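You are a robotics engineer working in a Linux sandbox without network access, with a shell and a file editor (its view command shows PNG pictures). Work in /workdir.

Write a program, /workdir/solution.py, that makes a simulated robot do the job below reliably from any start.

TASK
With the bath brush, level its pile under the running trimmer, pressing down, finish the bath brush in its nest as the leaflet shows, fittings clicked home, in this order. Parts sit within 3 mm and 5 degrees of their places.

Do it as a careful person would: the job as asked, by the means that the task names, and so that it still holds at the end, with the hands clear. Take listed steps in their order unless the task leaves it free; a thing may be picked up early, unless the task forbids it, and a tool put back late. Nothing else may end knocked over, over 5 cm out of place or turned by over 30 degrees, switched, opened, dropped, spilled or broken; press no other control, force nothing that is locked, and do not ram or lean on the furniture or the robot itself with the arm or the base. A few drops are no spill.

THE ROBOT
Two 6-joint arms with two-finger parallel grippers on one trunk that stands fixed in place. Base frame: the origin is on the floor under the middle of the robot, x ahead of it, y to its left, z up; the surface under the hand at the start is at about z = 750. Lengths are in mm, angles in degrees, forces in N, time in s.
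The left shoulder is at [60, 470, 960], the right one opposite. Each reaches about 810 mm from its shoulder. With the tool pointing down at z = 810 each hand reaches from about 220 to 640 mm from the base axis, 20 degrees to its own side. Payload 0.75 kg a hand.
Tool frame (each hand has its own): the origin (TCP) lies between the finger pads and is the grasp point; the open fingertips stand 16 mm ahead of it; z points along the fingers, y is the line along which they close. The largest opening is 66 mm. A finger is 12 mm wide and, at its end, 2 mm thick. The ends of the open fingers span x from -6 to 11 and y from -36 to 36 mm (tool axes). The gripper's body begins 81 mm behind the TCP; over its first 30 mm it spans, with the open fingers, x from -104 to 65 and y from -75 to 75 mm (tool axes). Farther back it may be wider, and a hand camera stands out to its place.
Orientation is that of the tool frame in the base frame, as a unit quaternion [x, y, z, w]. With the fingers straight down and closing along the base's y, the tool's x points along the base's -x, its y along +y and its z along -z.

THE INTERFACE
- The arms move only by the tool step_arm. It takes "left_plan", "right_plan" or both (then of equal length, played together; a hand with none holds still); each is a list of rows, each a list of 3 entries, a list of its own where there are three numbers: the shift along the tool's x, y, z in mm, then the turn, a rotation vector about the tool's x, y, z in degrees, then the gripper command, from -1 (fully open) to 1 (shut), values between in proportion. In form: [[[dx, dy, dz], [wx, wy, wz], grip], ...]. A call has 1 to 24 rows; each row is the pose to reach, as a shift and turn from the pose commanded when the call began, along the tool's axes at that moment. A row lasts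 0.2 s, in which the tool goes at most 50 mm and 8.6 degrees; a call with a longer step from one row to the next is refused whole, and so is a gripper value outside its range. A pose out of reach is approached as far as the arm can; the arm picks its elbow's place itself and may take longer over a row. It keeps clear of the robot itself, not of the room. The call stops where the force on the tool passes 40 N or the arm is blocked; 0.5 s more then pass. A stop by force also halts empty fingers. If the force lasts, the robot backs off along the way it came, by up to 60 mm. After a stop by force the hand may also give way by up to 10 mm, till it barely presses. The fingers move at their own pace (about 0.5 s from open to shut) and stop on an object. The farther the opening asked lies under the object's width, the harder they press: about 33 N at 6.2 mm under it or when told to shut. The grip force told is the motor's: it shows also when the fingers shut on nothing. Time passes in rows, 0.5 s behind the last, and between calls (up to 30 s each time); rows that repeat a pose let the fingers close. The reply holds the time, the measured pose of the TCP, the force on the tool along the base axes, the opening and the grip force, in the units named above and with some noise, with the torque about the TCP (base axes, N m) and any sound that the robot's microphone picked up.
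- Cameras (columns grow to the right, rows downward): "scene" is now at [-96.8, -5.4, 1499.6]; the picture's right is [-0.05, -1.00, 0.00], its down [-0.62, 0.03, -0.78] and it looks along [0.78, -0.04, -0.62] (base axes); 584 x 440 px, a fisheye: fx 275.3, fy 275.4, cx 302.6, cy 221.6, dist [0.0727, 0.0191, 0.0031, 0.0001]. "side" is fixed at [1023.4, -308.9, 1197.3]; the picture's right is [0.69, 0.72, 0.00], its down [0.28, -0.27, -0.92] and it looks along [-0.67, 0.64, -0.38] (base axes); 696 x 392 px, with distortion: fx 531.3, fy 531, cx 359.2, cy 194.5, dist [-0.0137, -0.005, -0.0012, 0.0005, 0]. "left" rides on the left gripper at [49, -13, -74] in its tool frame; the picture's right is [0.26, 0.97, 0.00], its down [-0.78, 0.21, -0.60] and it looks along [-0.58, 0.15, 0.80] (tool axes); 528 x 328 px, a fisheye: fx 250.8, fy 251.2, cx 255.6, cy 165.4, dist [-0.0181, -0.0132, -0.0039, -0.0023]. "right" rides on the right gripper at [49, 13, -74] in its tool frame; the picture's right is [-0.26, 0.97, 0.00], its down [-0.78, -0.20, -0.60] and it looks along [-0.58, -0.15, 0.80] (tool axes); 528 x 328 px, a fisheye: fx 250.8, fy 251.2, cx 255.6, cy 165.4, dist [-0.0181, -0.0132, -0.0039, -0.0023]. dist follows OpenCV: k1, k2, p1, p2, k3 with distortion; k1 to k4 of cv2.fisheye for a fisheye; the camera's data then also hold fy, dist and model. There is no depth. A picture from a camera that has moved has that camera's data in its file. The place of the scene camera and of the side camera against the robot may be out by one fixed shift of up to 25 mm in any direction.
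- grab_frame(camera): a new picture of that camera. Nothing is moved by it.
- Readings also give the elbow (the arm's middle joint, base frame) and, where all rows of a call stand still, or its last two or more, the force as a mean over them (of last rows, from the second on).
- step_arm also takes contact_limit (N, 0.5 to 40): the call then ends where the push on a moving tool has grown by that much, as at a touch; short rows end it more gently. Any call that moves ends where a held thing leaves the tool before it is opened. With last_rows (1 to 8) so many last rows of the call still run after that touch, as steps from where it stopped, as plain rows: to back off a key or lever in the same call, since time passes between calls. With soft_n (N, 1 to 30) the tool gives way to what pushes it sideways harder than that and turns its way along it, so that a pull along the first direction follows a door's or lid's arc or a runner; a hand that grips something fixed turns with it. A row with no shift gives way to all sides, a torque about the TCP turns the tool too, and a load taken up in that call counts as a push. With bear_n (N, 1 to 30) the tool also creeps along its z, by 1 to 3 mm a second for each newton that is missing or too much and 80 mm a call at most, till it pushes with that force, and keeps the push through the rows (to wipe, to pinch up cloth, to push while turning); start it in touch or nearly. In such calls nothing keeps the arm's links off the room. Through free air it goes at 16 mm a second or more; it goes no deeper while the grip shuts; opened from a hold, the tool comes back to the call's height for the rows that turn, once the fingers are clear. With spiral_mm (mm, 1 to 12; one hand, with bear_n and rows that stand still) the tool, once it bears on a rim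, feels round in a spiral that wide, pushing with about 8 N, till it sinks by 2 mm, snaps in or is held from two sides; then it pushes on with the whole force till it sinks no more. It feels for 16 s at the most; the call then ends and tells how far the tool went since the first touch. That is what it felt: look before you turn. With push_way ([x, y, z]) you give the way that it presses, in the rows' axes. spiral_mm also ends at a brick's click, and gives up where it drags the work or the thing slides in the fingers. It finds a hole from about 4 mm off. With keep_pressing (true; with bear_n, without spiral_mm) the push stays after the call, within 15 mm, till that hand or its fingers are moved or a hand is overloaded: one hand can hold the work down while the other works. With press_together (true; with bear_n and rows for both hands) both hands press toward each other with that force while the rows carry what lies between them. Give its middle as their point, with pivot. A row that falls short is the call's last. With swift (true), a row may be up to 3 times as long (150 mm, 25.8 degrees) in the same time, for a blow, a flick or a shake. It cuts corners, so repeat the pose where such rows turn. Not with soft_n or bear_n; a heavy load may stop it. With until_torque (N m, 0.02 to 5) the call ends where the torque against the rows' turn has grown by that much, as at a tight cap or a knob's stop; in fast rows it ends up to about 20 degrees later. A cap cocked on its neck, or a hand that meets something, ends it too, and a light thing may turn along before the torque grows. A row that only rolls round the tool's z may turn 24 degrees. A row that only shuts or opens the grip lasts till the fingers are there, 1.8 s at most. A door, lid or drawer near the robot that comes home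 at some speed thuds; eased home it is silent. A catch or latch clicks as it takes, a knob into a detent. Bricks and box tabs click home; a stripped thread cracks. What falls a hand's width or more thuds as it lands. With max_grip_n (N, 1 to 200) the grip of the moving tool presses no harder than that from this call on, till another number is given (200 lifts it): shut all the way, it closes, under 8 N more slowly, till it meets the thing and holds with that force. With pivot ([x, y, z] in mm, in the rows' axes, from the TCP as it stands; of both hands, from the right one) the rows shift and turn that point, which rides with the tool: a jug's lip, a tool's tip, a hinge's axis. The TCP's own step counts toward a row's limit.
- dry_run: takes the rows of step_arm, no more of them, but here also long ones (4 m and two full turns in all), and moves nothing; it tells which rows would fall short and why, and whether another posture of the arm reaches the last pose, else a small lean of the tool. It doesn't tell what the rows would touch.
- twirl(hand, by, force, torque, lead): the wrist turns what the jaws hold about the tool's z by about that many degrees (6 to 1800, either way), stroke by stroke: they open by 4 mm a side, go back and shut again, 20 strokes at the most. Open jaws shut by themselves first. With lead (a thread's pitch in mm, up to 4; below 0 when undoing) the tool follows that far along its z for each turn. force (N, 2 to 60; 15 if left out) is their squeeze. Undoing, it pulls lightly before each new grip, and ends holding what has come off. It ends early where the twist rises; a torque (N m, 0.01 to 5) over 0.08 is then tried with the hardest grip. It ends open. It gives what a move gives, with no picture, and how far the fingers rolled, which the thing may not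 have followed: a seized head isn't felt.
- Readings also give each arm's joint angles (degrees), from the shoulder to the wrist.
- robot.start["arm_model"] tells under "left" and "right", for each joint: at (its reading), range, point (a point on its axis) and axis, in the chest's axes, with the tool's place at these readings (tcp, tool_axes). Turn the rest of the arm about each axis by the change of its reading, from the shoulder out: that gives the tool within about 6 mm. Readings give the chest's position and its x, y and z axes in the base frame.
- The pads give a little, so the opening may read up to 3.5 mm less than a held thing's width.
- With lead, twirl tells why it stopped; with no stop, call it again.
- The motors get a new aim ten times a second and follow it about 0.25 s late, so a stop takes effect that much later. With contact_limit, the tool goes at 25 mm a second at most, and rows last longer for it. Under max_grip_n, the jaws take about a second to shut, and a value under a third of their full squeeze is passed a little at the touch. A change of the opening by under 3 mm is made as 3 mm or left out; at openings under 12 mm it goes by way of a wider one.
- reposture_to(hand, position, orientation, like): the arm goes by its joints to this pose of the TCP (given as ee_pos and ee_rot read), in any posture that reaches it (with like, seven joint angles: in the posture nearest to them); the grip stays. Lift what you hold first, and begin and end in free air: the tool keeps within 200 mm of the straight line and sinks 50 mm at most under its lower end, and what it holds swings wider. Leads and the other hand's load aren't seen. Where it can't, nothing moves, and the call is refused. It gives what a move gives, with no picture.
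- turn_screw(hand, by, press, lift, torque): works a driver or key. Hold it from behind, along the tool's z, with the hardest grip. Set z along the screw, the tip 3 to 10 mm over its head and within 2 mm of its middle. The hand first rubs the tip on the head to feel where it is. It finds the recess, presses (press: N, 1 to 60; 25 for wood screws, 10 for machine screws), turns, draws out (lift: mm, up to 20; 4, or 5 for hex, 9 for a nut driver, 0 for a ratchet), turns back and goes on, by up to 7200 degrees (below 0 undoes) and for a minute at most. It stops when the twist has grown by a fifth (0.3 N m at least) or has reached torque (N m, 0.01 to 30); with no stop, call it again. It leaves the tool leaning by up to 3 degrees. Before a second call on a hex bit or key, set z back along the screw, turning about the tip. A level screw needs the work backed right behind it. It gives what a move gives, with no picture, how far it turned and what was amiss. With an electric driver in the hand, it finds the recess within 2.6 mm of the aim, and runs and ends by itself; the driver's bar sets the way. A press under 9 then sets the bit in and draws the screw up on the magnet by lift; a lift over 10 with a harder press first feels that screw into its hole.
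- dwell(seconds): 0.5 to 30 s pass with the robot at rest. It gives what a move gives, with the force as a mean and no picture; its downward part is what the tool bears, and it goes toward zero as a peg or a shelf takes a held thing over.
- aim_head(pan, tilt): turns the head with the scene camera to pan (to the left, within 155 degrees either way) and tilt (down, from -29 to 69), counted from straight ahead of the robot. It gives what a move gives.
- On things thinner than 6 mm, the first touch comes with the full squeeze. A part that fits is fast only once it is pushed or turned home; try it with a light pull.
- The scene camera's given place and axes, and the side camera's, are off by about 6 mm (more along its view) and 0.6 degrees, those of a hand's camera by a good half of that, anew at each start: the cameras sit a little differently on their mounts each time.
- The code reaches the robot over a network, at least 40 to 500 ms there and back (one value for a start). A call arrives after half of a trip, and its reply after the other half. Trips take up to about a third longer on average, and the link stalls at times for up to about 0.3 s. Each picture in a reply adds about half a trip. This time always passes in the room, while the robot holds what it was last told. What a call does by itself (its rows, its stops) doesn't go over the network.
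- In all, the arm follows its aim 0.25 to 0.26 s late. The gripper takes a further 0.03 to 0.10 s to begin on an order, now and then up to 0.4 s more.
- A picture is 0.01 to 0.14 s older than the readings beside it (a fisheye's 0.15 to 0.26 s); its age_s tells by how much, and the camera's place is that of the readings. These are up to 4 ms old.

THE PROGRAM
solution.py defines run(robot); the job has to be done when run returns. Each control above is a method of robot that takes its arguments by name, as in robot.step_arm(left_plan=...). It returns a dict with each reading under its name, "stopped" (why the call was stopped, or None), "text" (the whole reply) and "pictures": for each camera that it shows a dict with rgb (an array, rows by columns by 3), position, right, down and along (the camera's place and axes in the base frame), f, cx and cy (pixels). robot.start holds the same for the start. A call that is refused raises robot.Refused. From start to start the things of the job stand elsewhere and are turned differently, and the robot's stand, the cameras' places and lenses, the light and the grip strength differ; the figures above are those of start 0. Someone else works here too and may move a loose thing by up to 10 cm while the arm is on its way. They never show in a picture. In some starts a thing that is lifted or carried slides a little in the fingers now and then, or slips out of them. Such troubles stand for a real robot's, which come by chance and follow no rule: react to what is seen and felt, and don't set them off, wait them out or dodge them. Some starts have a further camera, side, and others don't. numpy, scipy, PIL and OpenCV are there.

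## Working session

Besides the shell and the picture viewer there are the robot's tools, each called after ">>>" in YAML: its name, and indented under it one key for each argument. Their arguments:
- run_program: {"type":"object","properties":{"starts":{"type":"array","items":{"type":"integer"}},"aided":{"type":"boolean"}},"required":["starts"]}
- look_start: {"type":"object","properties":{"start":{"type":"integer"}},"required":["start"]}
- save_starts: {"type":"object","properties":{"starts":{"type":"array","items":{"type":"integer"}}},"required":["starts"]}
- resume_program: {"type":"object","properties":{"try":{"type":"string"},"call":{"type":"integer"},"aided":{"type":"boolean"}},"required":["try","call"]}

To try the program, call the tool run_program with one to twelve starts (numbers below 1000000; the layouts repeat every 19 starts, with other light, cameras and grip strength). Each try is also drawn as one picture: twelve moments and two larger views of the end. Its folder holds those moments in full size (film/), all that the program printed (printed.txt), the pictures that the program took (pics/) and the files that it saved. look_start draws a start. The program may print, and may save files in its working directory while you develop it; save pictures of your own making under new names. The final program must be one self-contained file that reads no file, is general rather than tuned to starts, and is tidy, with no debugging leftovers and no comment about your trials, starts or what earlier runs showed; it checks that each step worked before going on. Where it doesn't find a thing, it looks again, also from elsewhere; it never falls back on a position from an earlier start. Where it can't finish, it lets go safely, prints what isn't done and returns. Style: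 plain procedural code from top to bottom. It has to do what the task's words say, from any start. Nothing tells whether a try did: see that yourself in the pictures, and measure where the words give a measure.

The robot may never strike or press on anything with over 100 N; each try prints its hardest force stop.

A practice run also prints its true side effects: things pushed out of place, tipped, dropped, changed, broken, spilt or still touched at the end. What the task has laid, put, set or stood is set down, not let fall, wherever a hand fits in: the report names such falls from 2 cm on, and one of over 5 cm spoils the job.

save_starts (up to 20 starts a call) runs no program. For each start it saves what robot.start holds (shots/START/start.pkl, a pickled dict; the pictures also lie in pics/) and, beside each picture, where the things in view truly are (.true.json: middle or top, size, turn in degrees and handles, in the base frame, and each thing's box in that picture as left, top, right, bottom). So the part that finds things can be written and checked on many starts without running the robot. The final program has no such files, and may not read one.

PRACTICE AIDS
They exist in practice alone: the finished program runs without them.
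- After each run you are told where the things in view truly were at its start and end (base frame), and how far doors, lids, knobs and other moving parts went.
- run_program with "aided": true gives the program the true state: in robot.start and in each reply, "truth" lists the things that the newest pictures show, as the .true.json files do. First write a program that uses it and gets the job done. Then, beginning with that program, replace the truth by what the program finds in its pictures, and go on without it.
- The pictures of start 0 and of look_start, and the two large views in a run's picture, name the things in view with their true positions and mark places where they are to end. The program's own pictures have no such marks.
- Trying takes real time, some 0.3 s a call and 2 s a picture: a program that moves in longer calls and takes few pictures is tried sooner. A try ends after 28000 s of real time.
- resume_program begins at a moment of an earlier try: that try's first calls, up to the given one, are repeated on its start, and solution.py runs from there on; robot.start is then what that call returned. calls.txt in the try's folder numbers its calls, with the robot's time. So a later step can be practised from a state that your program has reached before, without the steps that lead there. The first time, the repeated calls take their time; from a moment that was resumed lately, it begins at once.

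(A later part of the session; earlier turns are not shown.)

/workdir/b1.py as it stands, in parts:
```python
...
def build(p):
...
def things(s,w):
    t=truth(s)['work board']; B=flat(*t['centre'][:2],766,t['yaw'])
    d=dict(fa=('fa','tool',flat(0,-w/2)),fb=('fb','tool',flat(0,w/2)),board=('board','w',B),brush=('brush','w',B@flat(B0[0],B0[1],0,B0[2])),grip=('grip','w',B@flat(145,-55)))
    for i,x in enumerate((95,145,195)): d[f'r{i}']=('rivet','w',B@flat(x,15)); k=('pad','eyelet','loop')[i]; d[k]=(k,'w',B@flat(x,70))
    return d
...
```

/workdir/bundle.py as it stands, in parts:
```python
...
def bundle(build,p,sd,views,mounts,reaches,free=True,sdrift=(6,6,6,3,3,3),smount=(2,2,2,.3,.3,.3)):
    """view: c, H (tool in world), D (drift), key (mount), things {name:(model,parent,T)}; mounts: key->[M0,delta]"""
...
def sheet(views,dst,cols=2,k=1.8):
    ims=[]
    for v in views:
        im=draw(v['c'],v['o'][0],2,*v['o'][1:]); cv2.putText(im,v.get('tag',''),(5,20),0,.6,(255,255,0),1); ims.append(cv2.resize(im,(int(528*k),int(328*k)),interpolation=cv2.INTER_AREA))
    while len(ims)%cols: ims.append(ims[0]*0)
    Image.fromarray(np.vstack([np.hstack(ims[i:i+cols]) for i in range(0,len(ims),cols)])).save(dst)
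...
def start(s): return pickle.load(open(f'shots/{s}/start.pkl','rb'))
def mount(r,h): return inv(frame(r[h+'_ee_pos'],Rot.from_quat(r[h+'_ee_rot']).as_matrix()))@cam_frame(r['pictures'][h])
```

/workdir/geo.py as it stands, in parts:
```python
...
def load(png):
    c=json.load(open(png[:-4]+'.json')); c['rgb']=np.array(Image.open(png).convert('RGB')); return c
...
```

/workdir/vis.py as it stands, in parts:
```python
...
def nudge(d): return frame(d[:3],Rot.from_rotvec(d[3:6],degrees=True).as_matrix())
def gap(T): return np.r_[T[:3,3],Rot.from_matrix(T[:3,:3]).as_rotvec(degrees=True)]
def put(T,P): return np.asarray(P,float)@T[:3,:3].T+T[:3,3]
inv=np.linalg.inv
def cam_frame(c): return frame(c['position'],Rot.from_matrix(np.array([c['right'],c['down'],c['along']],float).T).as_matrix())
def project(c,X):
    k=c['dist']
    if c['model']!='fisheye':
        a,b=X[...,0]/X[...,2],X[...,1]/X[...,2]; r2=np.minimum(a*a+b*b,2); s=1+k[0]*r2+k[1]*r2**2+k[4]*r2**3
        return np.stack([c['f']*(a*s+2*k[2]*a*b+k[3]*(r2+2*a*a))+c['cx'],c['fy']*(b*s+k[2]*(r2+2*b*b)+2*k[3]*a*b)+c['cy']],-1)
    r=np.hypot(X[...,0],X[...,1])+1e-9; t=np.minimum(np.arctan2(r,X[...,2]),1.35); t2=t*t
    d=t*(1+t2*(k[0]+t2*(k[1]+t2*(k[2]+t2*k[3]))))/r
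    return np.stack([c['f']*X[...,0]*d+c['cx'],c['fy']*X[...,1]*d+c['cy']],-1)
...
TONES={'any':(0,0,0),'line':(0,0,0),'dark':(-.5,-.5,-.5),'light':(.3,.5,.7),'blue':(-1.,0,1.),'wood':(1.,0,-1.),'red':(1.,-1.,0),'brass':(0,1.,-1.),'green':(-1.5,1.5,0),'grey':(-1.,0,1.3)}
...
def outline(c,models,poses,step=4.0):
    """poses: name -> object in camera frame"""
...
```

View /workdir/v/a.png

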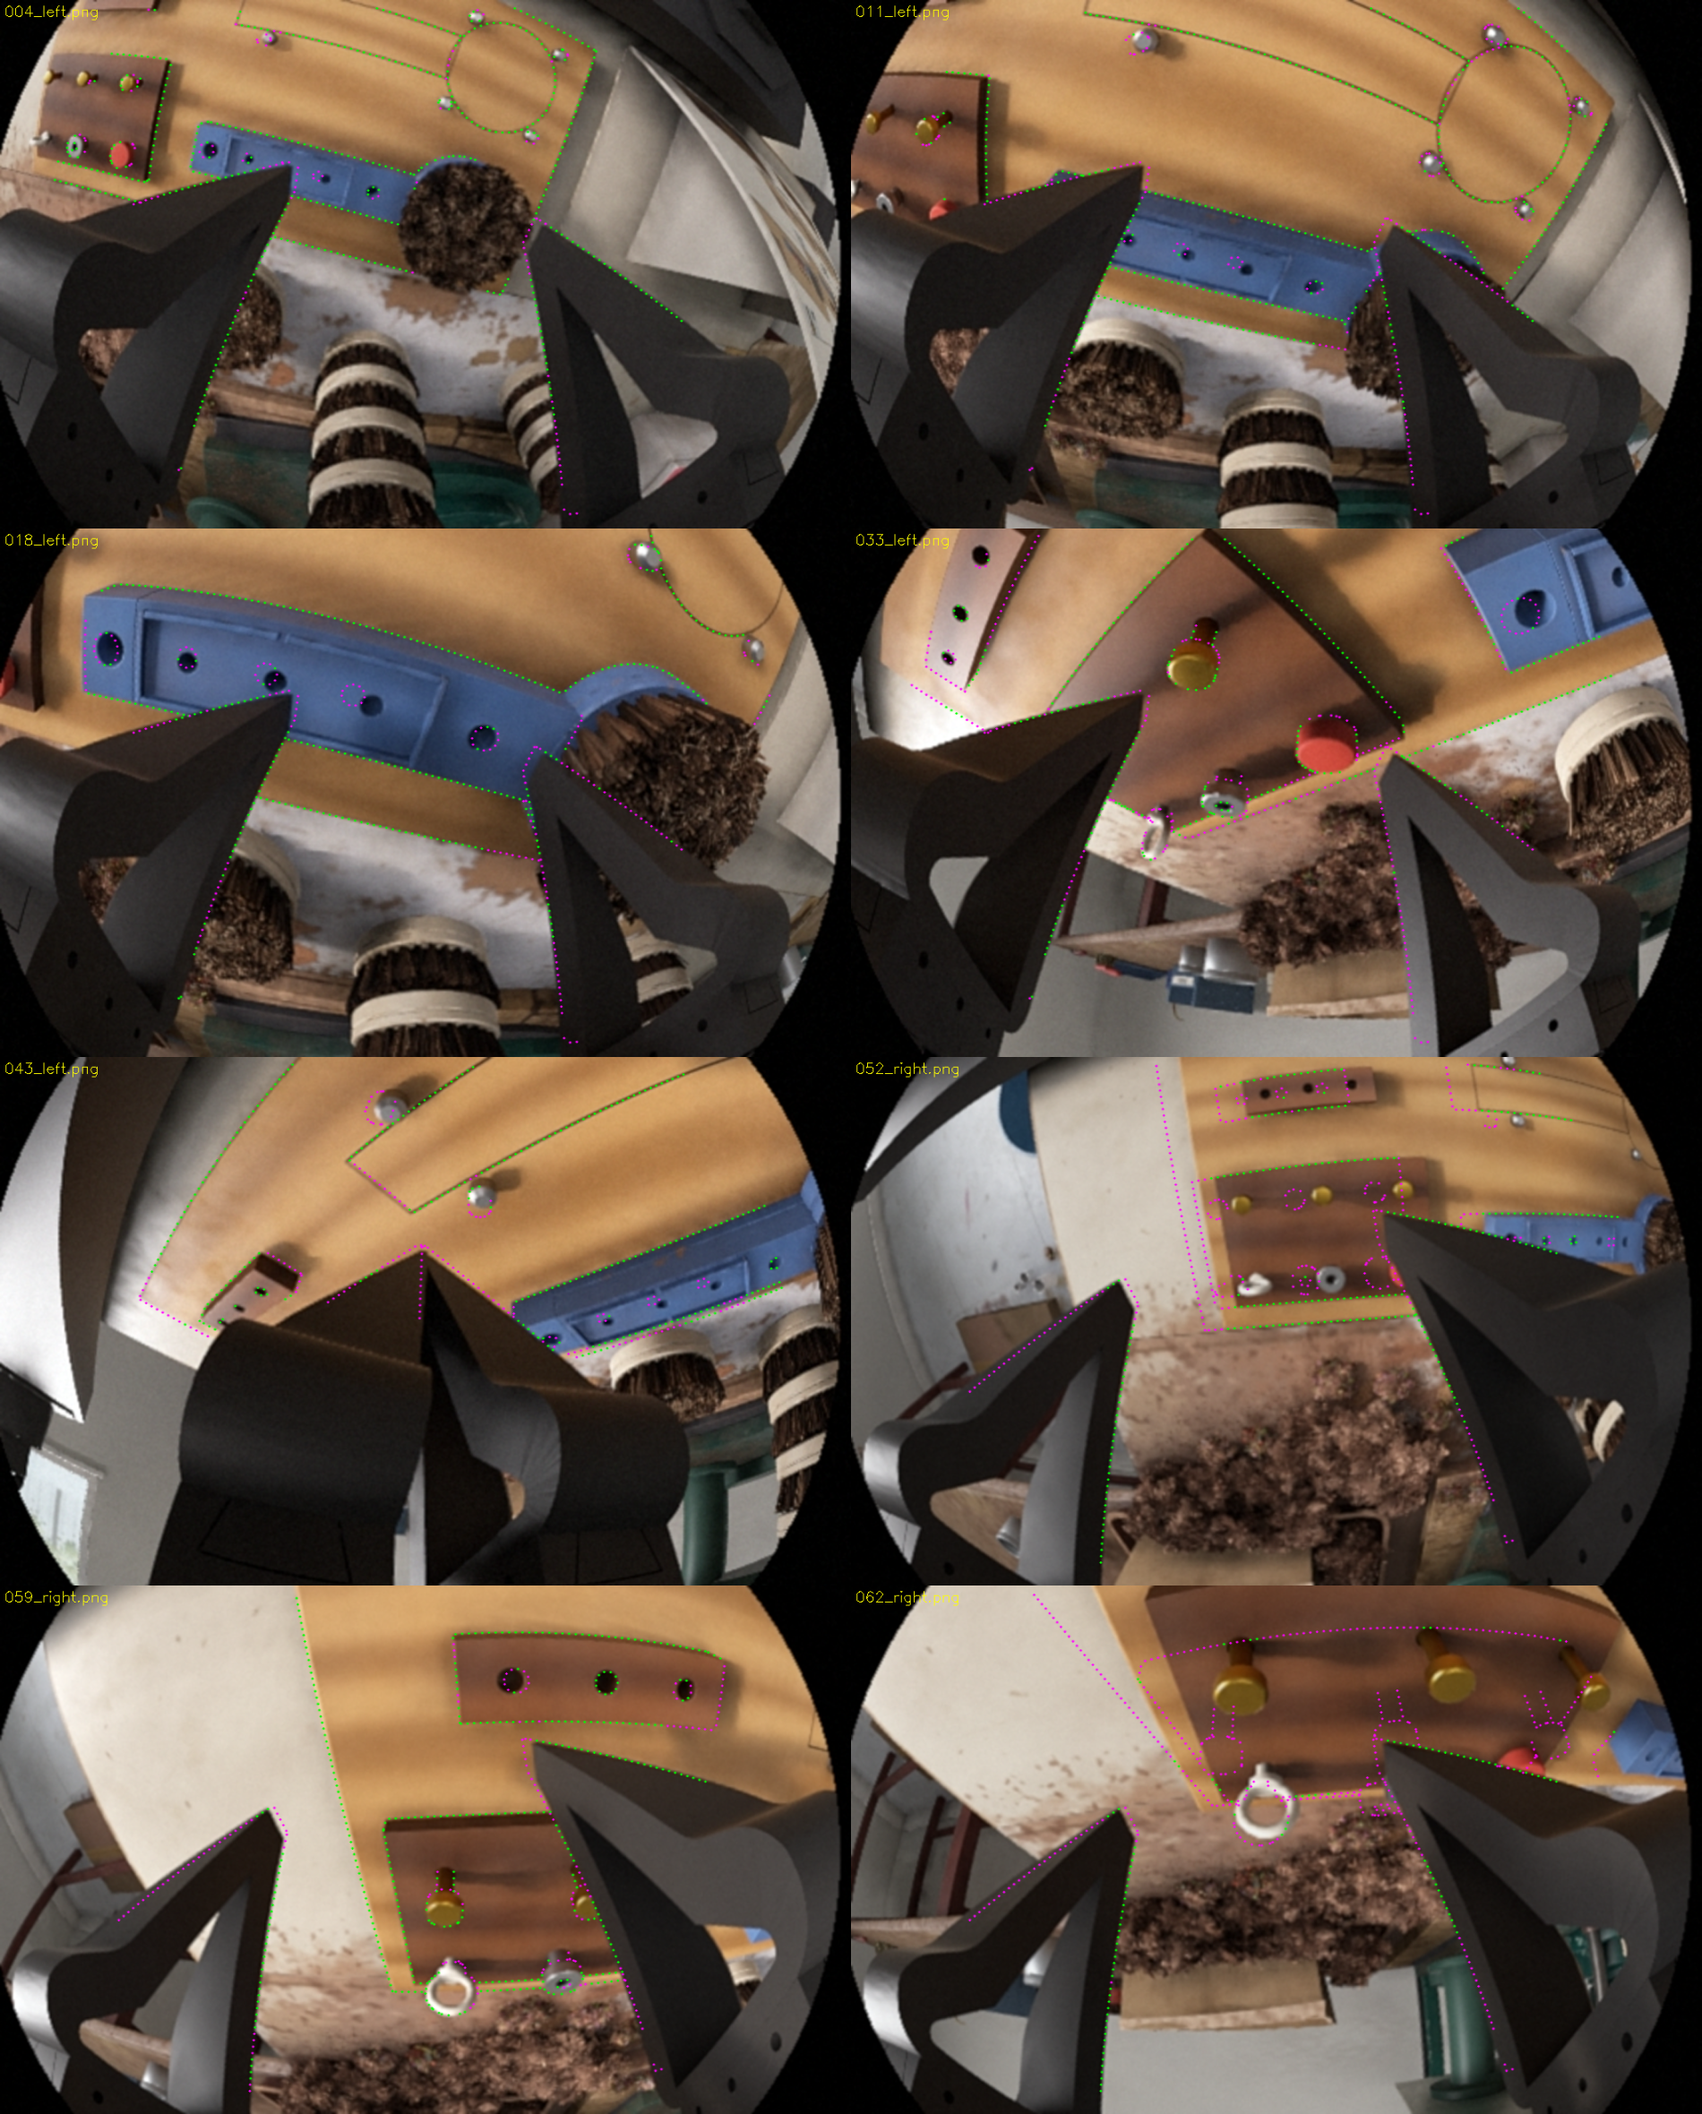

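```bash
cd /workdir; cat >> vis.py <<'E'
def response(c,tone):
    """12 half-size maps: how near an edge of that tone and direction lies"""
    if tone not in c:
        img=cv2.GaussianBlur(c['rgb'].astype(np.float32),(0,0),1.0); level=cv2.blur(img.mean(2),(9,9))+30
        g=img.mean(2) if tone in('any','line') else img@np.float32(TONES[tone])
        gx,gy,xx,xy,yy=(cv2.Sobel(g,-1,a,b)/level for a,b in((1,0),(0,1),(2,0),(1,1),(0,2))); maps=[]
        for a in np.arange(12)*np.pi/6:
            u,v=float(np.cos(a)),float(np.sin(a)); m=gx*u+gy*v
            m=2*(xx*u*u+2*xy*u*v+yy*v*v)-abs(m) if tone=='line' else (abs(m) if tone=='any' else m)-abs(gx*v-gy*u)
            m=cv2.dilate(np.clip((m-0.08)/0.2,0,1),np.ones((5,5)))[::2,::2]
            maps.append(np.pad((cv2.GaussianBlur(m,(0,0),1.3)-0.6*cv2.blur(m,(17,17)))[1:-1,1:-1],1))
        c[tone]=np.array(maps)
    return c[tone]
def search(c,o,T,sd,n=1200,rounds=6):
    rng=np.random.default_rng(0); pick=rng.permutation(len(o['X']))[:160]; sd=np.array(sd,float)
    tones,which=np.unique(o['tone'][pick],return_inverse=True); maps=np.array([response(c,t) for t in tones])
    P=put(inv(T),o['X'][pick]); way=np.round(np.arctan2(*o['n'][pick].T[::-1])*6/np.pi).astype(int)%12
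    d=rng.normal(size=(2*n,6))*sd; d[0]=0
    for k in range(rounds):
        X=P@(T[:3,:3]@Rot.from_rotvec(d[:,3:],degrees=True).as_matrix()).transpose(0,2,1)+put(T,d[:,:3])[:,None]
        uv=np.clip(project(c,X.astype(np.float32))/2+0.5,0,np.array(maps.shape[:1:-1])-1).astype(int)
        score=maps[which,way,uv[...,1],uv[...,0]].mean(1)-0.003*((d/(sd+1e-9))**2).sum(1)
        best=d[np.argsort(-score)[:40]]
        d=np.vstack([best,best[rng.integers(40,size=n)]+rng.normal(size=(n,6))*sd*0.5*0.65**k])
    return nudge(best[0])
E
cat > b2.py <<'E'
from b1 import *
import time
def coarse(build,p,v,mounts,sd=(7,7,7,3,3,3)):
    mod=build(p); M0,dM=mounts[v['key']]; Tt=dM@inv(M0); Tw=Tt@inv(v['H'])
    poses={k:(Tt if par=='tool' else Tw)@T for k,(m,par,T) in v['things'].items()}
    o=outline(v['c'],{k:mod[t[0]] for k,t in v['things'].items()},poses); m=~np.isin(o['name'],['fa','fb'])
    v['D']=search(dict(v['c']),{k:a[m] for k,a in o.items()},Tt,sd)
if __name__=='__main__':
    p,views,mounts=pickle.load(open('/tmp/b1.pkl','rb'))
    p.update(h1=99.,h2=127.,h3=155.,gs=28.,fz=14.)
    for s in range(19):
        r=start(s)
        for h in('left','right'):
            if s==9: continue
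            mounts[s,h]=[mount(r,h),np.eye(4)]; c=r['pictures'][h]
            views.append(dict(c=c,tag=f'{s}{h}',key=(s,h),H=cam_frame(c)@inv(mounts[s,h][0]),D=np.eye(4),things=things(s,66)))
    t=time.time()
    for v in views: coarse(build,p,v,mounts)
    print(time.time()-t,len(views))
    sd={'*':2.,'Bx':0,'X0':0,'Y0':0}
    bundle(build,p,sd,views,mounts,[10,8,6,5],False)
    print([(v['tag'],round(v['score'],2)) for v in views if v['score']<.5])
    good=[v for v in views if v['score']>.45]
    bundle(build,p,sd,good,mounts,[6,5,4,4,3,3,2,2])
    for v in views:
        if v['score']<.6: coarse(build,p,v,mounts)
    bundle(build,p,sd,views,mounts,[6,4,3,2],False)
    for v in views: print(v['tag'],round(v['score'],2),gap(inv(v['D'])),gap(mounts[v['key']][1]))
    pickle.dump((p,views,mounts),open('/tmp/b2.pkl','wb'))
    sheet([views[i] for i in(4,6,10,15,17,18)],'v/a.png')
E
time python b2.py
```

```text
11.55941367149353 63
10 0.157; 8 0.251; 6 0.331; 5 0.369; 

[('000_left.png', np.float64(0.32)), ('000_right.png', np.float64(0.3)), ('011_left.png', np.float64(0.42)), ('015_left.png', np.float64(0.21)), ('018_left.png', np.float64(0.18)), ('022_left.png', np.float64(0.31)), ('025_left.png', np.float64(0.15)), ('029_left.png', np.float64(0.24)), ('033_left.png', np.float64(0.26)), ('052_right.png', np.float64(0.25)), ('055_right.png', np.float64(0.3)), ('059_right.png', np.float64(0.25)), ('062_right.png', np.float64(0.31)), ('066_right.png', np.float64(0.25)), ('069_right.png', np.float64(0.29)), ('073_right.png', np.float64(0.23)), ('076_right.png', np.float64(0.19)), ('080_right.png', np.float64(0.42)), ('083_right.png', np.float64(0.43)), ('0right', np.float64(0.17)), ('1left', np.float64(0.17)), ('1right', np.float64(0.22)), ('2right', np.float64(0.2)),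 ('3left', np.float64(0.15)), ('3right', np.float64(0.32)), ('4left', np.float64(0.1)), ('4right', np.float64(0.13)), ('5right', np.float64(0.28)), ('6right', np.float64(0.17)), ('7left', np.float64(0.23)), ('7right', np.float64(0.13)), ('8right', np.float64(0.25)), ('10left', np.float64(0.24)), ('10right', np.float64(0.1)), ('12left', np.float64(0.21)), ('12right', np.float64(0.2)), ('13left', np.float64(0.18)), ('13right', np.float64(0.28)), ('14right', np.float64(0.26)), ('15left', np.float64(0.23)), ('16left', np.float64(0.23)), ('16right', np.float64(0.22)), ('17left', np.float64(0.31)), ('18right', np.float64(0.26))]
6 0.702; 5 0.773; 4 0.792; 4 0.798; 3 0.802; 3 0.803; 2 0.803; 2 0.802; 
fx1=7.53(0.49) fx0=-2.37(0.51) fz=11.26(0.45) fy=-0.42(0.11) ft=0.86(0.21) fbx=17.84(0.47) fbo=21.93(0.25) fbi=5.24(0.41) fcx=-25.48(0.54) fci=5.72(0.13) bx=228.84(0.24) by=109.16(0.13) tx0=74.60(0.16) tx1=214.98(0.40) ty0=-4.82(0.13) ty1=90.00(0.25) tz=7.47(0.28) nx=-164.98(0.20) ny=-54.99(0.10) nr=41.65(0.08) nw=16.67(0.04) ne=194.31(0.28) nz=0.64(0.17) pa=33.78(0.15) pb=33.67(0.14) pr=3.63(0.08) pz=6.93(0.30) pc=165.52(0.25) pd=22.78(0.13) By=52.13(0.18) Bw=0.07(0.07) hw=16.58(0.08) hz=18.35(0.16) he=195.08(0.21) hr=41.54(0.16) hh=17.41(1.75) h0=63.90(0.35) h1=96.99(0.33) h2=124.35(0.34) h3=151.70(0.29) h4=181.55(0.33) r0=3.39(0.23) r1=2.66(0.11) r4=5.00(0.21) hp=17.48(0.16) Gx=144.86(0.30) Gy=-54.88(0.13) gl=41.75(0.26) gw=12.08(0.08) gz=10.87(0.33) gs=27.51(0.22) gr=3.32(0.11) g0=0.23(0.26) rr=4.96(0.20) rz=27.78(0.37) ru=23.84(0.43) rs=2.93(0.15) qr=9.50(0.22) qz=19.34(0.33) qu=11.61(0.34) er=9.01(0.28) ez=22.15(0.29) eu=21.66(0.38) es=7.43(0.41) eb=2.69(0.38) lr=8.87(1.18) lt=2.36(0.69) lz=25.25(0.86) lc=5.24(0.80) lu=16.58(1.69) ll=15.75(0.74) ls=5.42(0.57)
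6 0.328; 4 0.408; 3 0.425; 2 0.437; 

000_left.png 0.39 [-6.83  1.58 -2.26 -2.66 -7.6  -0.22] [ 0.49 -0.41  3.08 -0.11  0.23 -0.11]
000_right.png 0.39 [-3.67 -5.82  1.11  5.86 -2.48  2.76] [-3.35 -0.81 -2.76  0.46 -0.14 -0.34]
004_left.png 0.94 [-0.38  2.25  4.62 -2.28 -1.03 -4.04] [ 0.49 -0.41  3.08 -0.11  0.23 -0.11]
008_left.png 0.97 [-0.36  2.11  3.87 -1.75 -0.73 -3.02] [ 0.49 -0.41  3.08 -0.11  0.23 -0.11]
011_left.png 0.46 [ 3.33  3.44 -5.24  0.81 -3.04 -2.51] [ 0.49 -0.41  3.08 -0.11  0.23 -0.11]
015_left.png 0.29 [ 5.14  9.78 16.32  2.72  1.01 -0.69] [ 0.49 -0.41  3.08 -0.11  0.23 -0.11]
018_left.png 0.27 [ 4.1  -4.91  6.61  0.82  2.81  0.55] [ 0.49 -0.41  3.08 -0.11  0.23 -0.11]
022_left.png 0.38 [ 8.98  2.82 15.72  2.89  3.08 -0.58] [ 0.49 -0.41  3.08 -0.11  0.23 -0.11]
025_left.png 0.24 [-6.18 -0.2  -9.12 -1.83 -3.8   1.93] [ 0.49 -0.41  3.08 -0.11  0.23 -0.11]
029_left.png 0.26 [-2.69  7.84 -4.29 -0.78  0.1  -0.31] [ 0.49 -0.41  3.08 -0.11  0.23 -0.11]
033_left.png 0.32 [ 7.18  1.2  12.53  1.3  -2.08 -3.39] [ 0.49 -0.41  3.08 -0.11  0.23 -0.11]
036_left.png 0.82 [ 4.   -0.21  6.42 -0.62  1.19 -2.62] [ 0.49 -0.41  3.08 -0.11  0.23 -0.11]
040_left.png 0.78 [ 3.13  0.29  5.37 -0.57  0.7  -2.29] [ 0.49 -0.41  3.08 -0.11  0.23 -0.11]
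043_left.png 0.8 [ 2.94  0.27  5.36 -0.53  0.71 -2.28] [ 0.49 -0.41  3.08 -0.11  0.23 -0.11]
047_left.png 0.67 [ 2.73  0.07  5.14 -0.58  0.79 -2.34] [ 0.49 -0.41  3.08 -0.11  0.23 -0.11]
052_right.png 0.34 [-3.82 -2.83  2.57  5.   -3.22  4.75] [-3.35 -0.81 -2.76  0.46 -0.14 -0.34]
055_right.png 0.38 [-12.69 -14.35   5.62   5.09  -3.2    2.98] [-3.35 -0.81 -2.76  0.46 -0.14 -0.34]
059_right.png 0.41 [  1.18 -12.7    3.5    4.15  -2.54  -0.92] [-3.35 -0.81 -2.76  0.46 -0.14 -0.34]
062_right.png 0.35 [  9.47 -16.79  -6.37   4.11   1.74  -2.01] [-3.35 -0.81 -2.76  0.46 -0.14 -0.34]
066_right.png 0.37 [-0.07  4.82  7.76  1.52 -1.99  1.67] [-3.35 -0.81 -2.76  0.46 -0.14 -0.34]
069_right.png 0.36 [ -7.4  -12.89   0.45   3.53   7.6   -2.69] [-3.35 -0.81 -2.76  0.46 -0.14 -0.34]
073_right.png 0.33 [-9.59  7.97  7.57  0.62  4.58  2.77] [-3.35 -0.81 -2.76  0.46 -0.14 -0.34]
076_right.png 0.32 [-4.37 -7.33 -5.8   0.94 -0.18 -4.6 ] [-3.35 -0.81 -2.76  0.46 -0.14 -0.34]
080_right.png 0.62 [ 0.39  0.38 -0.17 -0.48  0.3  -0.44] [-3.35 -0.81 -2.76  0.46 -0.14 -0.34]
083_right.png 0.62 [-0.07 -0.06  0.03 -0.3   0.03 -0.7 ] [-3.35 -0.81 -2.76  0.46 -0.14 -0.34]
087_right.png 0.89 [  7.9  -13.33   8.06   3.02   3.17  -3.43] [-3.35 -0.81 -2.76  0.46 -0.14 -0.34]
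090_right.png 0.74 [  7.34 -12.92   8.17   3.12   3.52  -3.4 ] [-3.35 -0.81 -2.76  0.46 -0.14 -0.34]
0left 0.9 [-1.09 -0.59  3.73 -2.57 -2.3   2.03] [-0.39 -1.44  0.61 -0.18 -0.03  0.11]
0right 0.15 [-11.54  -0.15   4.2   -0.89   0.26   5.32] [-0.09  0.11  0.3   0.11 -0.06 -0.13]
1left 0.2 [-5.05  2.93  4.16 -1.6  -3.16  4.56] [-0.69 -0.78  2.26  0.11 -0.03  0.03]
1right 0.33 [-2.1  -3.61 -1.18  1.85 -4.52  2.68] [-1.9  -1.27  1.79  0.05  0.03 -0.07]
2left 0.79 [ 2.28 -5.27 -4.52  2.07 -0.36  0.37] [ 0.12 -0.39  0.75 -0.05  0.02  0.13]
2right 0.14 [-3.09 -2.31  3.31  1.78 -1.23  7.1 ] [-0.89  0.83 -2.62 -0.02  0.07  0.17]
3left 0.12 [ 6.3   4.46  1.04 -3.69  2.6   1.04] [ 0.1  -0.09 -1.67 -0.06  0.01 -0.  ]
3right 0.31 [-7.17 -3.65 -1.58  3.09 -5.98  3.71] [ 1.92 -1.32  3.77 -0.19 -0.2  -0.24]
4left 0.16 [ 0.31  1.17  0.15  0.72  4.67 -2.98] [-0.26 -0.77  1.45  0.01 -0.1  -0.01]
4right 0.16 [-9.94 -3.05  5.81  0.3  -5.57 -1.48] [ 0.27  0.05  0.35  0.15 -0.12 -0.07]
5left 0.63 [-2.62  4.23 -1.69  0.18  1.77 -0.76] [-0.61  1.64 -1.41  0.02  0.08 -0.01]
5right 0.26 [-0.83  0.18 -1.32 -2.09 -1.65  2.7 ] [-0.24 -0.36  0.83 -0.03 -0.04 -0.22]
6left 0.65 [-2.47 -4.33  0.73  0.28 -0.3   1.23] [-0.31  1.25 -0.08  0.11 -0.06 -0.09]
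6right 0.12 [-3.49  3.96  2.73  0.29 -2.61 -0.75] [ 0.66  0.52 -3.55  0.02 -0.08 -0.3 ]
7left 0.24 [-1.29  2.57 -7.   -2.5   0.05  3.31] [ 0.01 -0.11 -2.62 -0.17 -0.19 -0.1 ]
7right 0.1 [-7.14  2.66  6.54  0.04 -0.06  7.17] [-0.38  0.26 -0.08  0.09  0.09 -0.01]
8left 0.91 [ 0.61  0.15  4.32 -0.64 -0.81  0.13] [-0.24 -0.73  5.36 -0.15 -0.24  0.21]
8right 0.18 [-1.13 -1.55 -1.57 -1.48 -3.79  7.27] [ 0.62 -0.18 -0.77  0.01 -0.15 -0.34]
10left 0.34 [-14.56   0.34   5.22   0.02  -1.33   1.81] [-0.38 -2.43  4.11  0.18 -0.2   0.17]
10right 0.14 [-3.79  5.23  5.48 -2.13 -2.99 -0.81] [-0.19  0.16 -1.42  0.15  0.   -0.35]
11left 0.66 [-3.65  3.38  0.07  1.46  3.59  1.23] [-1.41  0.66 -2.34 -0.18  0.06  0.02]
11right 0.85 [ 3.12  5.11 -5.14  0.8   0.13  2.92] [ 1.51  0.26 -1.26 -0.03 -0.75  0.7 ]
12left 0.21 [ 8.84 -1.49 -2.57 -0.58  3.5  -2.14] [ 0.43  0.72 -1.8   0.04  0.19  0.21]
12right 0.24 [-5.04  2.4   4.4   0.21 -0.74  0.83] [-0.66 -1.78  2.59  0.09  0.3  -0.45]
13left 0.22 [ 5.42  0.87 -6.15  1.18  5.52  0.36] [-0.55 -0.01 -2.4  -0.14  0.16  0.11]
13right 0.06 [-3.15 -3.84 -0.95  3.67 -3.54 -0.78] [-0.03 -1.17  0.66  0.1   0.05  0.04]
14left 0.88 [-3.98 10.01  2.11 -1.42  3.81 -1.89] [ 2.31  0.47 -0.93 -0.12 -0.17 -0.15]
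14right 0.33 [-0.34 -2.61  0.76  3.69 -0.58 -0.5 ] [-0.32 -0.82  0.66  0.07  0.04 -0.47]
15left 0.24 [-0.28  2.67 -0.19 -4.03 -2.01 -4.06] [ 1.05  0.05 -1.76 -0.14 -0.03  0.04]
15right 0.65 [-9.23 -0.55  5.8   4.09 -2.93  0.92] [-0.5   0.78  0.12 -0.03 -0.01 -0.08]
16left 0.36 [-8.26 -4.31  4.47 -1.05 -0.86  1.12] [ 0.65 -3.33  7.28  0.21  0.01 -0.45]
16right 0.21 [-4.61  5.51  8.69  2.08 -2.67  2.6 ] [ 0.97 -1.74  0.36  0.06 -0.01 -0.28]
17left 0.2 [-3.79 -5.61 10.71 -4.23 -3.9  -0.13] [-0.35  0.12 -0.12  0.14 -0.   -0.14]
17right 0.91 [ 7.05  6.07  4.29 -1.57 -1.82  3.12] [ 0.08 -0.89  3.9   0.37  0.07 -0.15]
18left 0.7 [-2.21 -6.78  4.92  1.98 -1.4  -2.14] [ 0.86  1.01 -0.   -0.08  0.03  0.14]
18right 0.2 [ 1.46  0.1   0.37  3.21 -0.89  1.37] [ 0.18  0.14 -0.25  0.08 -0.06 -0.11]
real	0m34.419s
user	0m36.764s
sys	0m1.649s
```

View /workdir/v/a.png

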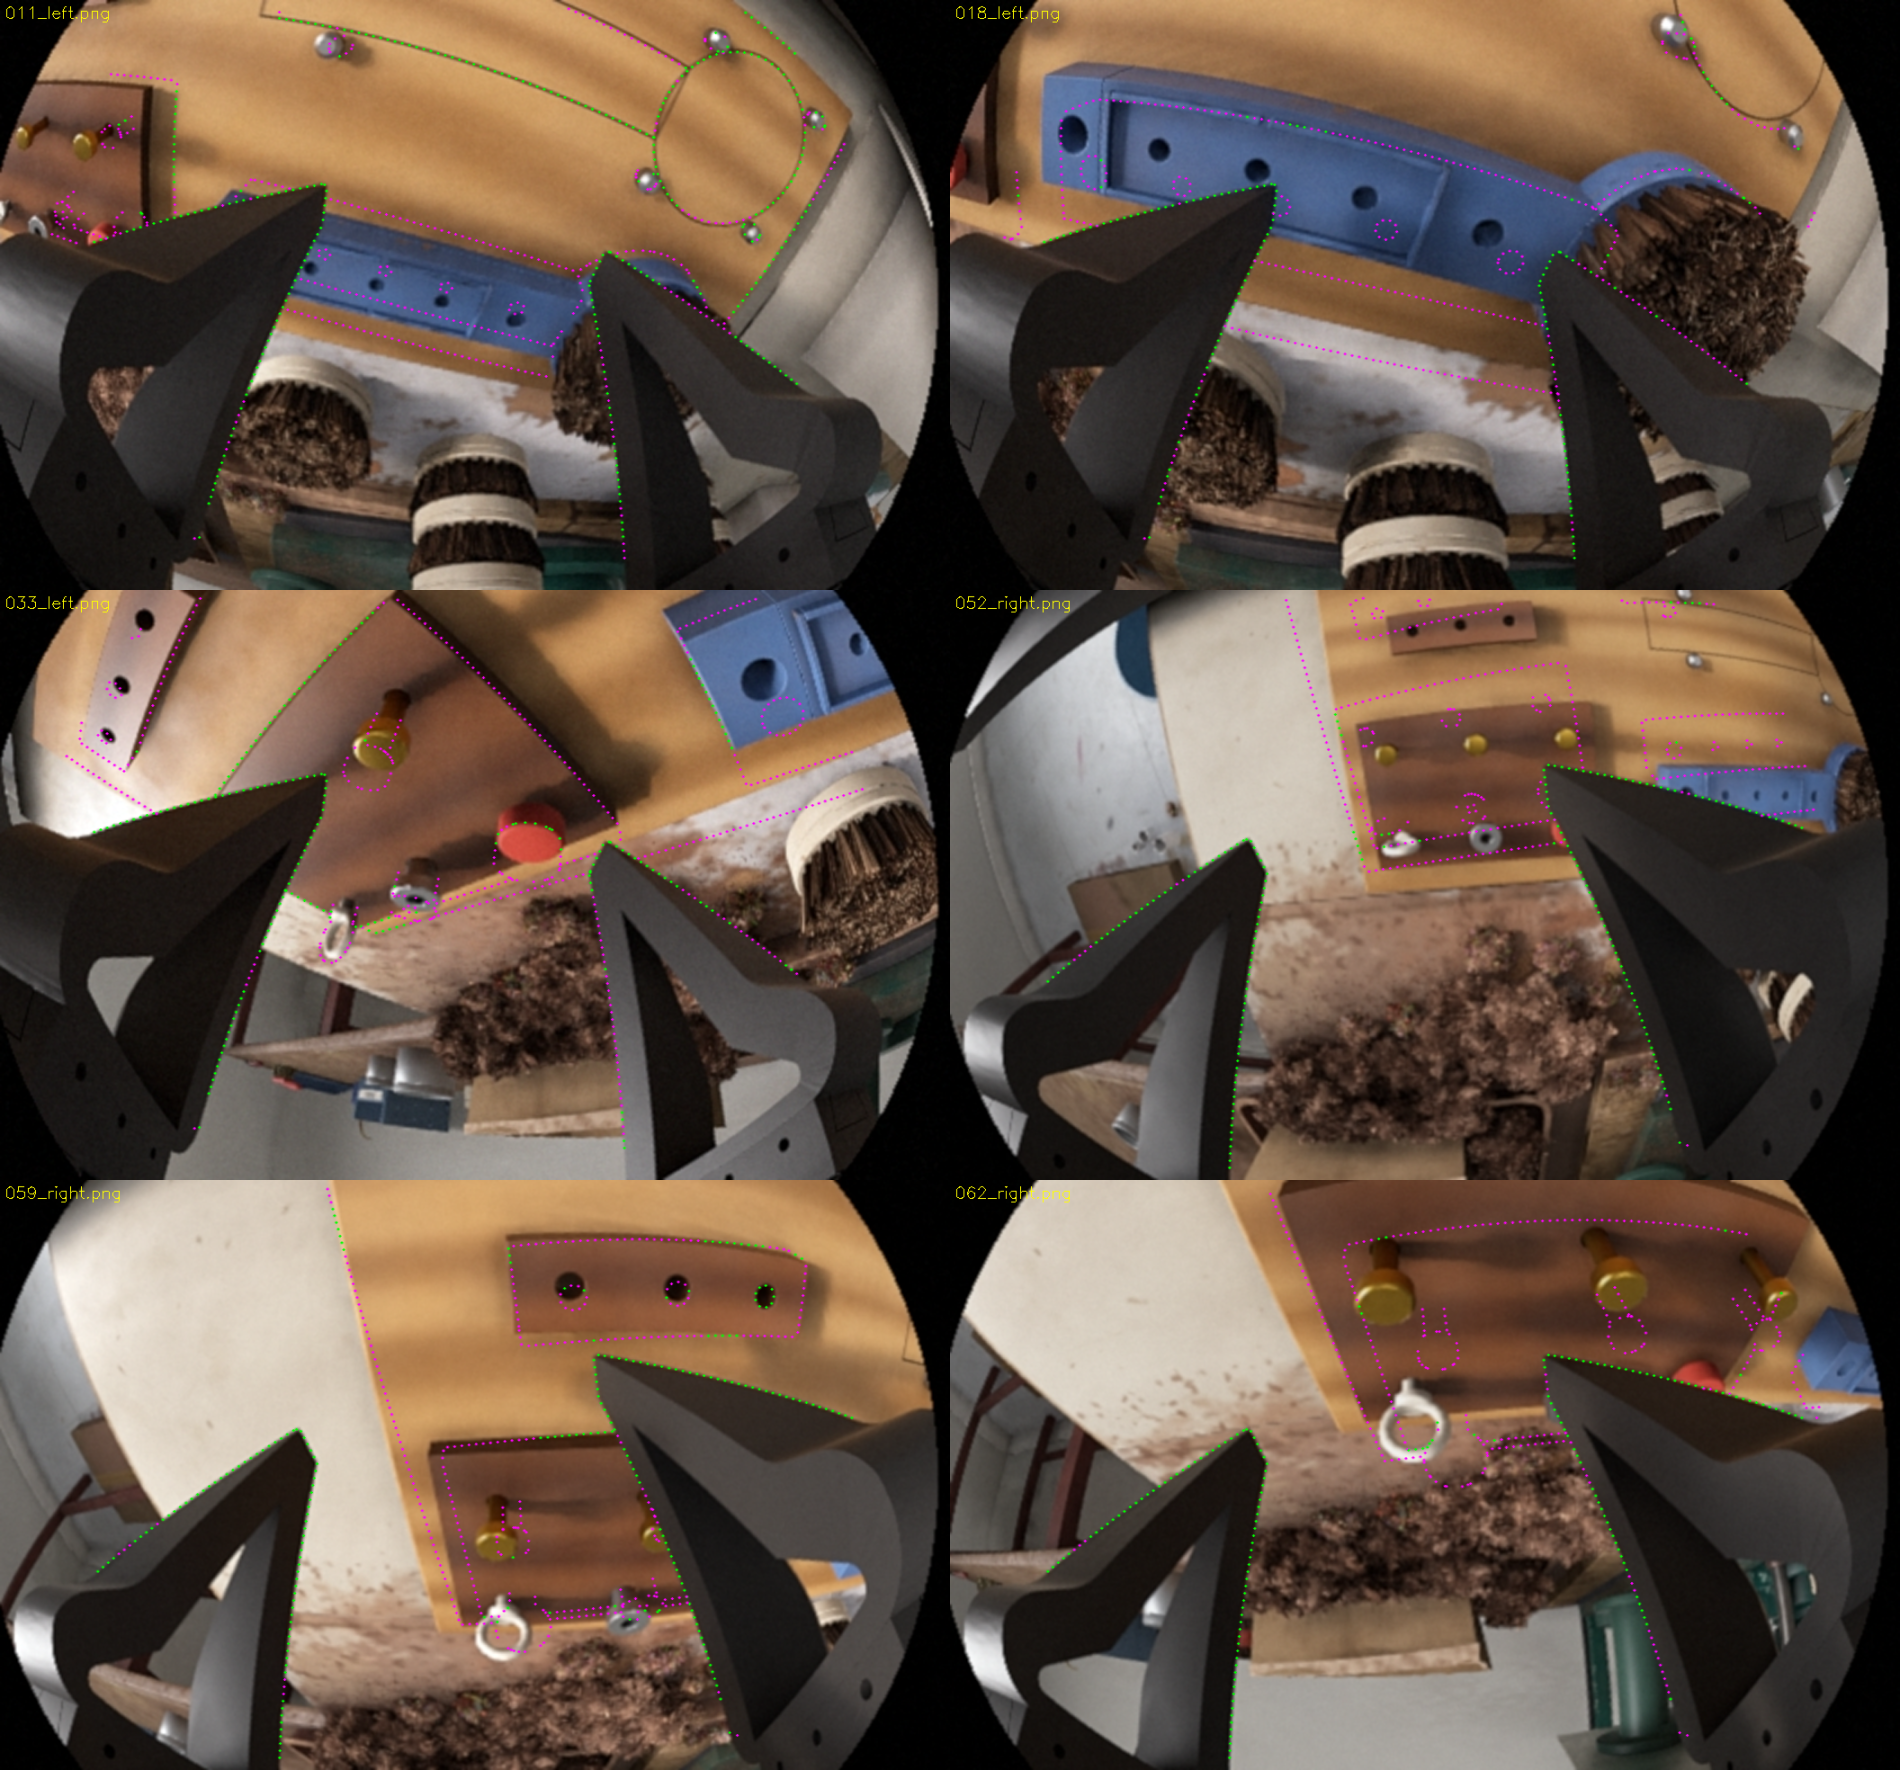

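```bash
cd /workdir; sed -i 's/m=gx\*u+gy\*v/m=-gx*u-gy*v/' vis.py; sed -i "s/print(\[(v\['tag'\],round(v\['score'\],2))/print([(v['tag'],float(round(v['score'],2)))/" b2.py; time python b2.py
```

```text
11.668407440185547 63
10 0.543; 8 0.633; 6 0.662; 5 0.677; 

[]
6 0.683; 5 0.756; 4 0.706; 4 0.746; 3 0.723; 3 0.766; 2 0.753; 2 0.768; 
fx1=7.10(0.33) fx0=1.67(0.36) fz=15.11(0.45) fy=-1.94(0.14) ft=-1.62(0.28) fbx=17.92(0.30) fbo=21.72(0.16) fbi=5.02(0.42) fcx=-24.30(0.36) fci=5.33(0.12) bx=228.94(0.08) by=108.96(0.07) tx0=74.64(0.08) tx1=214.40(0.07) ty0=-4.77(0.06) ty1=89.88(0.08) tz=8.16(0.11) nx=-165.10(0.11) ny=-54.88(0.06) nr=41.71(0.06) nw=16.69(0.03) ne=194.53(0.17) nz=0.39(0.13) pa=33.82(0.11) pb=33.68(0.10) pr=3.58(0.06) pz=6.94(0.21) pc=165.57(0.16) pd=22.71(0.10) By=52.34(0.10) Bw=-0.01(0.03) hw=16.69(0.04) hz=17.98(0.10) he=195.07(0.10) hr=41.55(0.09) hh=23.74(1.96) h0=64.04(0.17) h1=96.76(0.15) h2=124.28(0.14) h3=151.71(0.14) h4=181.54(0.12) r0=3.82(0.09) r1=2.96(0.05) r4=5.46(0.07) hp=17.51(0.11) Gx=144.55(0.11) Gy=-54.77(0.07) gl=41.61(0.10) gw=12.05(0.05) gz=10.93(0.16) gs=27.53(0.11) gr=3.25(0.06) g0=0.33(0.13) rr=5.29(0.06) rz=28.03(0.15) ru=22.77(0.17) rs=3.13(0.07) qr=9.64(0.07) qz=19.52(0.15) qu=11.77(0.16) er=9.02(0.07) ez=22.46(0.11) eu=22.09(0.15) es=6.06(0.23) eb=3.07(0.08) lr=8.74(0.20) lt=2.24(0.15) lz=24.65(0.13) lc=5.86(0.14) lu=14.21(0.26) ll=16.53(0.72) ls=3.36(0.24)
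6 0.764; 4 0.767; 3 0.769; 2 0.77; 

000_left.png 0.9 [-1.64  1.72  4.81 -1.72 -1.01 -3.91] [ 0.45 -0.62  3.72 -0.09  0.03 -0.24]
000_right.png 0.83 [-5.09 -8.77  6.14  4.34  0.28 -2.27] [-3.3  -1.11 -1.98  0.44  0.07 -0.2 ]
004_left.png 0.91 [-1.25  2.19  5.25 -2.01 -0.95 -3.97] [ 0.45 -0.62  3.72 -0.09  0.03 -0.24]
008_left.png 0.92 [-0.79  1.76  4.6  -1.58 -0.78 -2.93] [ 0.45 -0.62  3.72 -0.09  0.03 -0.24]
011_left.png 0.84 [-1.16  1.56  5.33 -1.64 -1.29 -2.98] [ 0.45 -0.62  3.72 -0.09  0.03 -0.24]
015_left.png 0.85 [-0.71  1.05  5.5  -1.64 -0.93 -3.05] [ 0.45 -0.62  3.72 -0.09  0.03 -0.24]
018_left.png 0.8 [-0.57  1.03  5.03 -1.53 -0.72 -2.89] [ 0.45 -0.62  3.72 -0.09  0.03 -0.24]
022_left.png 0.88 [-1.11  1.63  5.91 -1.34 -1.2  -2.88] [ 0.45 -0.62  3.72 -0.09  0.03 -0.24]
025_left.png 0.82 [ 2.07 -1.31  5.88 -0.56  0.84 -2.44] [ 0.45 -0.62  3.72 -0.09  0.03 -0.24]
029_left.png 0.75 [ 2.58  0.34  6.06 -1.06  0.58 -2.62] [ 0.45 -0.62  3.72 -0.09  0.03 -0.24]
033_left.png 0.72 [ 2.8  -0.76  6.01 -0.67  0.7  -2.41] [ 0.45 -0.62  3.72 -0.09  0.03 -0.24]
036_left.png 0.79 [ 3.87 -0.48  7.09 -0.48  1.08 -2.52] [ 0.45 -0.62  3.72 -0.09  0.03 -0.24]
040_left.png 0.76 [ 2.96  0.01  6.35 -0.39  0.5  -2.24] [ 0.45 -0.62  3.72 -0.09  0.03 -0.24]
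043_left.png 0.8 [ 2.59 -0.05  6.28 -0.35  0.65 -2.29] [ 0.45 -0.62  3.72 -0.09  0.03 -0.24]
047_left.png 0.62 [ 2.45 -0.27  6.21 -0.41  0.64 -2.3 ] [ 0.45 -0.62  3.72 -0.09  0.03 -0.24]
052_right.png 0.9 [ -0.46 -15.37   9.02   4.76   0.43  -1.02] [-3.3  -1.11 -1.98  0.44  0.07 -0.2 ]
055_right.png 0.87 [-3.55 -9.31  6.28  4.25  0.48 -3.18] [-3.3  -1.11 -1.98  0.44  0.07 -0.2 ]
059_right.png 0.83 [ -5.64 -10.57   6.15   4.11  -0.06  -3.8 ] [-3.3  -1.11 -1.98  0.44  0.07 -0.2 ]
062_right.png 0.8 [-9.31 -8.65  9.16  3.47 -1.68 -4.3 ] [-3.3  -1.11 -1.98  0.44  0.07 -0.2 ]
066_right.png 0.71 [-10.52  -6.74  11.25   2.77  -2.3   -4.39] [-3.3  -1.11 -1.98  0.44  0.07 -0.2 ]
069_right.png 0.8 [-9.12 -7.44  9.56  3.36 -2.06 -4.14] [-3.3  -1.11 -1.98  0.44  0.07 -0.2 ]
073_right.png 0.82 [ 8.38 -1.29 11.42 -0.01  3.31 -4.96] [-3.3  -1.11 -1.98  0.44  0.07 -0.2 ]
076_right.png 0.81 [ 4.43 -9.24  9.35  2.43  2.68 -4.43] [-3.3  -1.11 -1.98  0.44  0.07 -0.2 ]
080_right.png 0.71 [12.02 -5.42  7.02  5.91  5.11 -3.55] [-3.3  -1.11 -1.98  0.44  0.07 -0.2 ]
083_right.png 0.72 [10.2  -5.09  5.91  5.35  3.74 -3.27] [-3.3  -1.11 -1.98  0.44  0.07 -0.2 ]
087_right.png 0.87 [  7.78 -13.12   9.15   2.8    2.99  -3.45] [-3.3  -1.11 -1.98  0.44  0.07 -0.2 ]
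090_right.png 0.66 [  7.28 -12.67   9.3    2.92   3.26  -3.45] [-3.3  -1.11 -1.98  0.44  0.07 -0.2 ]
0left 0.87 [-1.81 -0.8   4.44 -2.46 -2.28  2.  ] [-0.62 -1.7   1.29 -0.19 -0.1  -0.  ]
0right 0.72 [ 2.18 -0.48 -4.92 -1.77  1.43 -0.02] [ 1.85 -0.39 -4.43 -0.03 -0.02 -0.09]
1left 0.73 [-1.37  6.59 -3.91 -0.47  2.56  2.65] [-2.69  1.21 -2.52  0.09  0.16  0.25]
1right 0.86 [ 0.21  5.75  0.    1.24 -2.35 -1.09] [ 1.87  0.11 -4.63 -0.06 -0.65  0.83]
2left 0.8 [ 1.8  -5.39 -4.34  2.28 -0.28  0.29] [-0.2  -0.19  1.02  0.04 -0.04 -0.06]
2right 0.63 [-5.75 -6.14  7.63  0.91  1.09  2.07] [-0.82  2.24 -2.71 -0.08  0.14  0.16]
3left 0.68 [-10.29   0.09   4.44  -3.94  -2.06   1.7 ] [-2.15  1.62 -0.68  0.17 -0.12 -0.2 ]
3right 0.79 [-0.48  5.38 -1.55  2.92 -4.3   1.89] [ 2.   -1.23  4.38 -0.1  -0.1  -0.39]
4left 0.67 [-5.25  0.33  2.33  0.09 -1.53 -0.14] [-1.06 -0.95  0.67  0.06 -0.11 -0.17]
4right 0.64 [-6.44  0.32  0.24  1.   -1.67 -3.14] [ 0.35 -0.61  1.58  0.16 -0.04 -0.04]
5left 0.64 [-3.78  4.54  0.8   0.23  1.84 -0.79] [-0.55  0.57  0.97 -0.03  0.06 -0.08]
5right 0.73 [ 1.55  2.88 -2.2  -3.12 -0.23 -1.16] [ 0.31  1.54 -0.65  0.01 -0.01 -0.06]
6left 0.65 [-3.56 -4.21  0.77  0.47 -0.19  1.2 ] [-0.55  1.63  0.02  0.16 -0.15 -0.2 ]
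6right 0.7 [ 0.09  2.83 -1.02  0.15 -1.27 -7.76] [-0.6   0.88 -7.49 -0.04 -0.12 -0.07]
7left 0.73 [-2.56  8.26 -4.46 -1.17  2.71  4.67] [-0.54  1.71 -4.03 -0.19 -0.24 -0.37]
7right 0.7 [ 1.86  0.11 -3.11 -0.39  1.97  3.24] [ 0.23  1.   -7.89  0.07  0.13  0.13]
8left 0.89 [-0.16  0.15  4.96 -0.46 -0.74  0.11] [-0.41 -0.94  5.98 -0.13 -0.34  0.1 ]
8right 0.74 [ 2.26  4.59 -5.48 -1.78 -1.55  4.76] [-0.73  0.61 -5.29 -0.23 -0.05 -0.14]
10left 0.88 [ 1.28  3.89  1.56  1.51  3.22 -0.03] [-0.59 -2.74  4.87  0.15 -0.29  0.06]
10right 0.61 [ 3.08  9.63 -3.58 -1.72 -0.32 -4.01] [ 1.07 -0.68  1.2   0.18 -0.04 -0.1 ]
11left 0.67 [-5.47  3.37  1.95  1.59  3.93  1.36] [-2.02  0.34 -0.4  -0.09  0.02  0.1 ]
11right 0.84 [ 2.63  5.01 -4.27  0.72  0.09  2.92] [ 1.75  0.08 -0.7  -0.05 -0.75  0.76]
12left 0.78 [-2.1  -2.17 -2.77 -0.56 -1.59 -2.17] [ 0.19  1.64 -2.4   0.09  0.07  0.07]
12right 0.74 [-0.21 -1.14 -1.3  -0.56  1.71 -1.74] [0.55 0.83 0.65 0.18 0.06 0.02]
13left 0.81 [-1.11 -2.35 -4.41  1.21 -0.5  -2.49] [-0.61  0.13 -2.14 -0.06  0.01  0.15]
13right 0.77 [-4.78  1.28  0.18  2.1  -1.39 -5.4 ] [-0.41 -0.79 -5.15  0.02  0.07  0.25]
14left 0.87 [-4.76 10.01  2.87 -1.23  3.86 -1.9 ] [ 2.1   0.21 -0.22 -0.13 -0.27 -0.27]
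14right 0.77 [ 0.01  2.61 -0.57  1.35  1.84 -3.17] [-1.   -0.33 -3.51 -0.15 -0.17  0.09]
15left 0.62 [ 0.1   6.74 -5.5  -0.88  1.88  0.11] [ 0.8  -0.34 -0.67 -0.19 -0.05 -0.08]
15right 0.66 [-9.65  0.18  6.48  4.16 -2.85  0.94] [-0.13  0.8   0.95  0.04  0.03 -0.08]
16left 0.93 [ 0.38  5.62 -0.64  0.87  3.76 -1.38] [ 0.46 -3.58  7.94  0.2  -0.1  -0.58]
16right 0.74 [-0.4   2.06 -0.7   0.65 -0.64 -1.96] [ 1.81  0.73 -2.34 -0.08 -0.12 -0.29]
17left 0.63 [-8.14  0.28  1.15 -4.83 -5.98  3.56] [-0.55  0.27  0.22  0.08 -0.07 -0.19]
17right 0.89 [ 6.39  6.16  4.99 -1.73 -1.75  3.16] [ 0.3  -1.12  4.56  0.39  0.14 -0.03]
18left 0.71 [-2.87 -7.02  5.    2.11 -1.18 -2.17] [ 0.61  1.26  0.2   0.08 -0.01  0.05]
18right 0.69 [-5.75  2.83 -2.92  2.96 -4.92  2.03] [ 1.26  0.92 -3.45  0.    0.05 -0.12]
real	0m33.537s
user	0m43.792s
sys	0m0.834s
```

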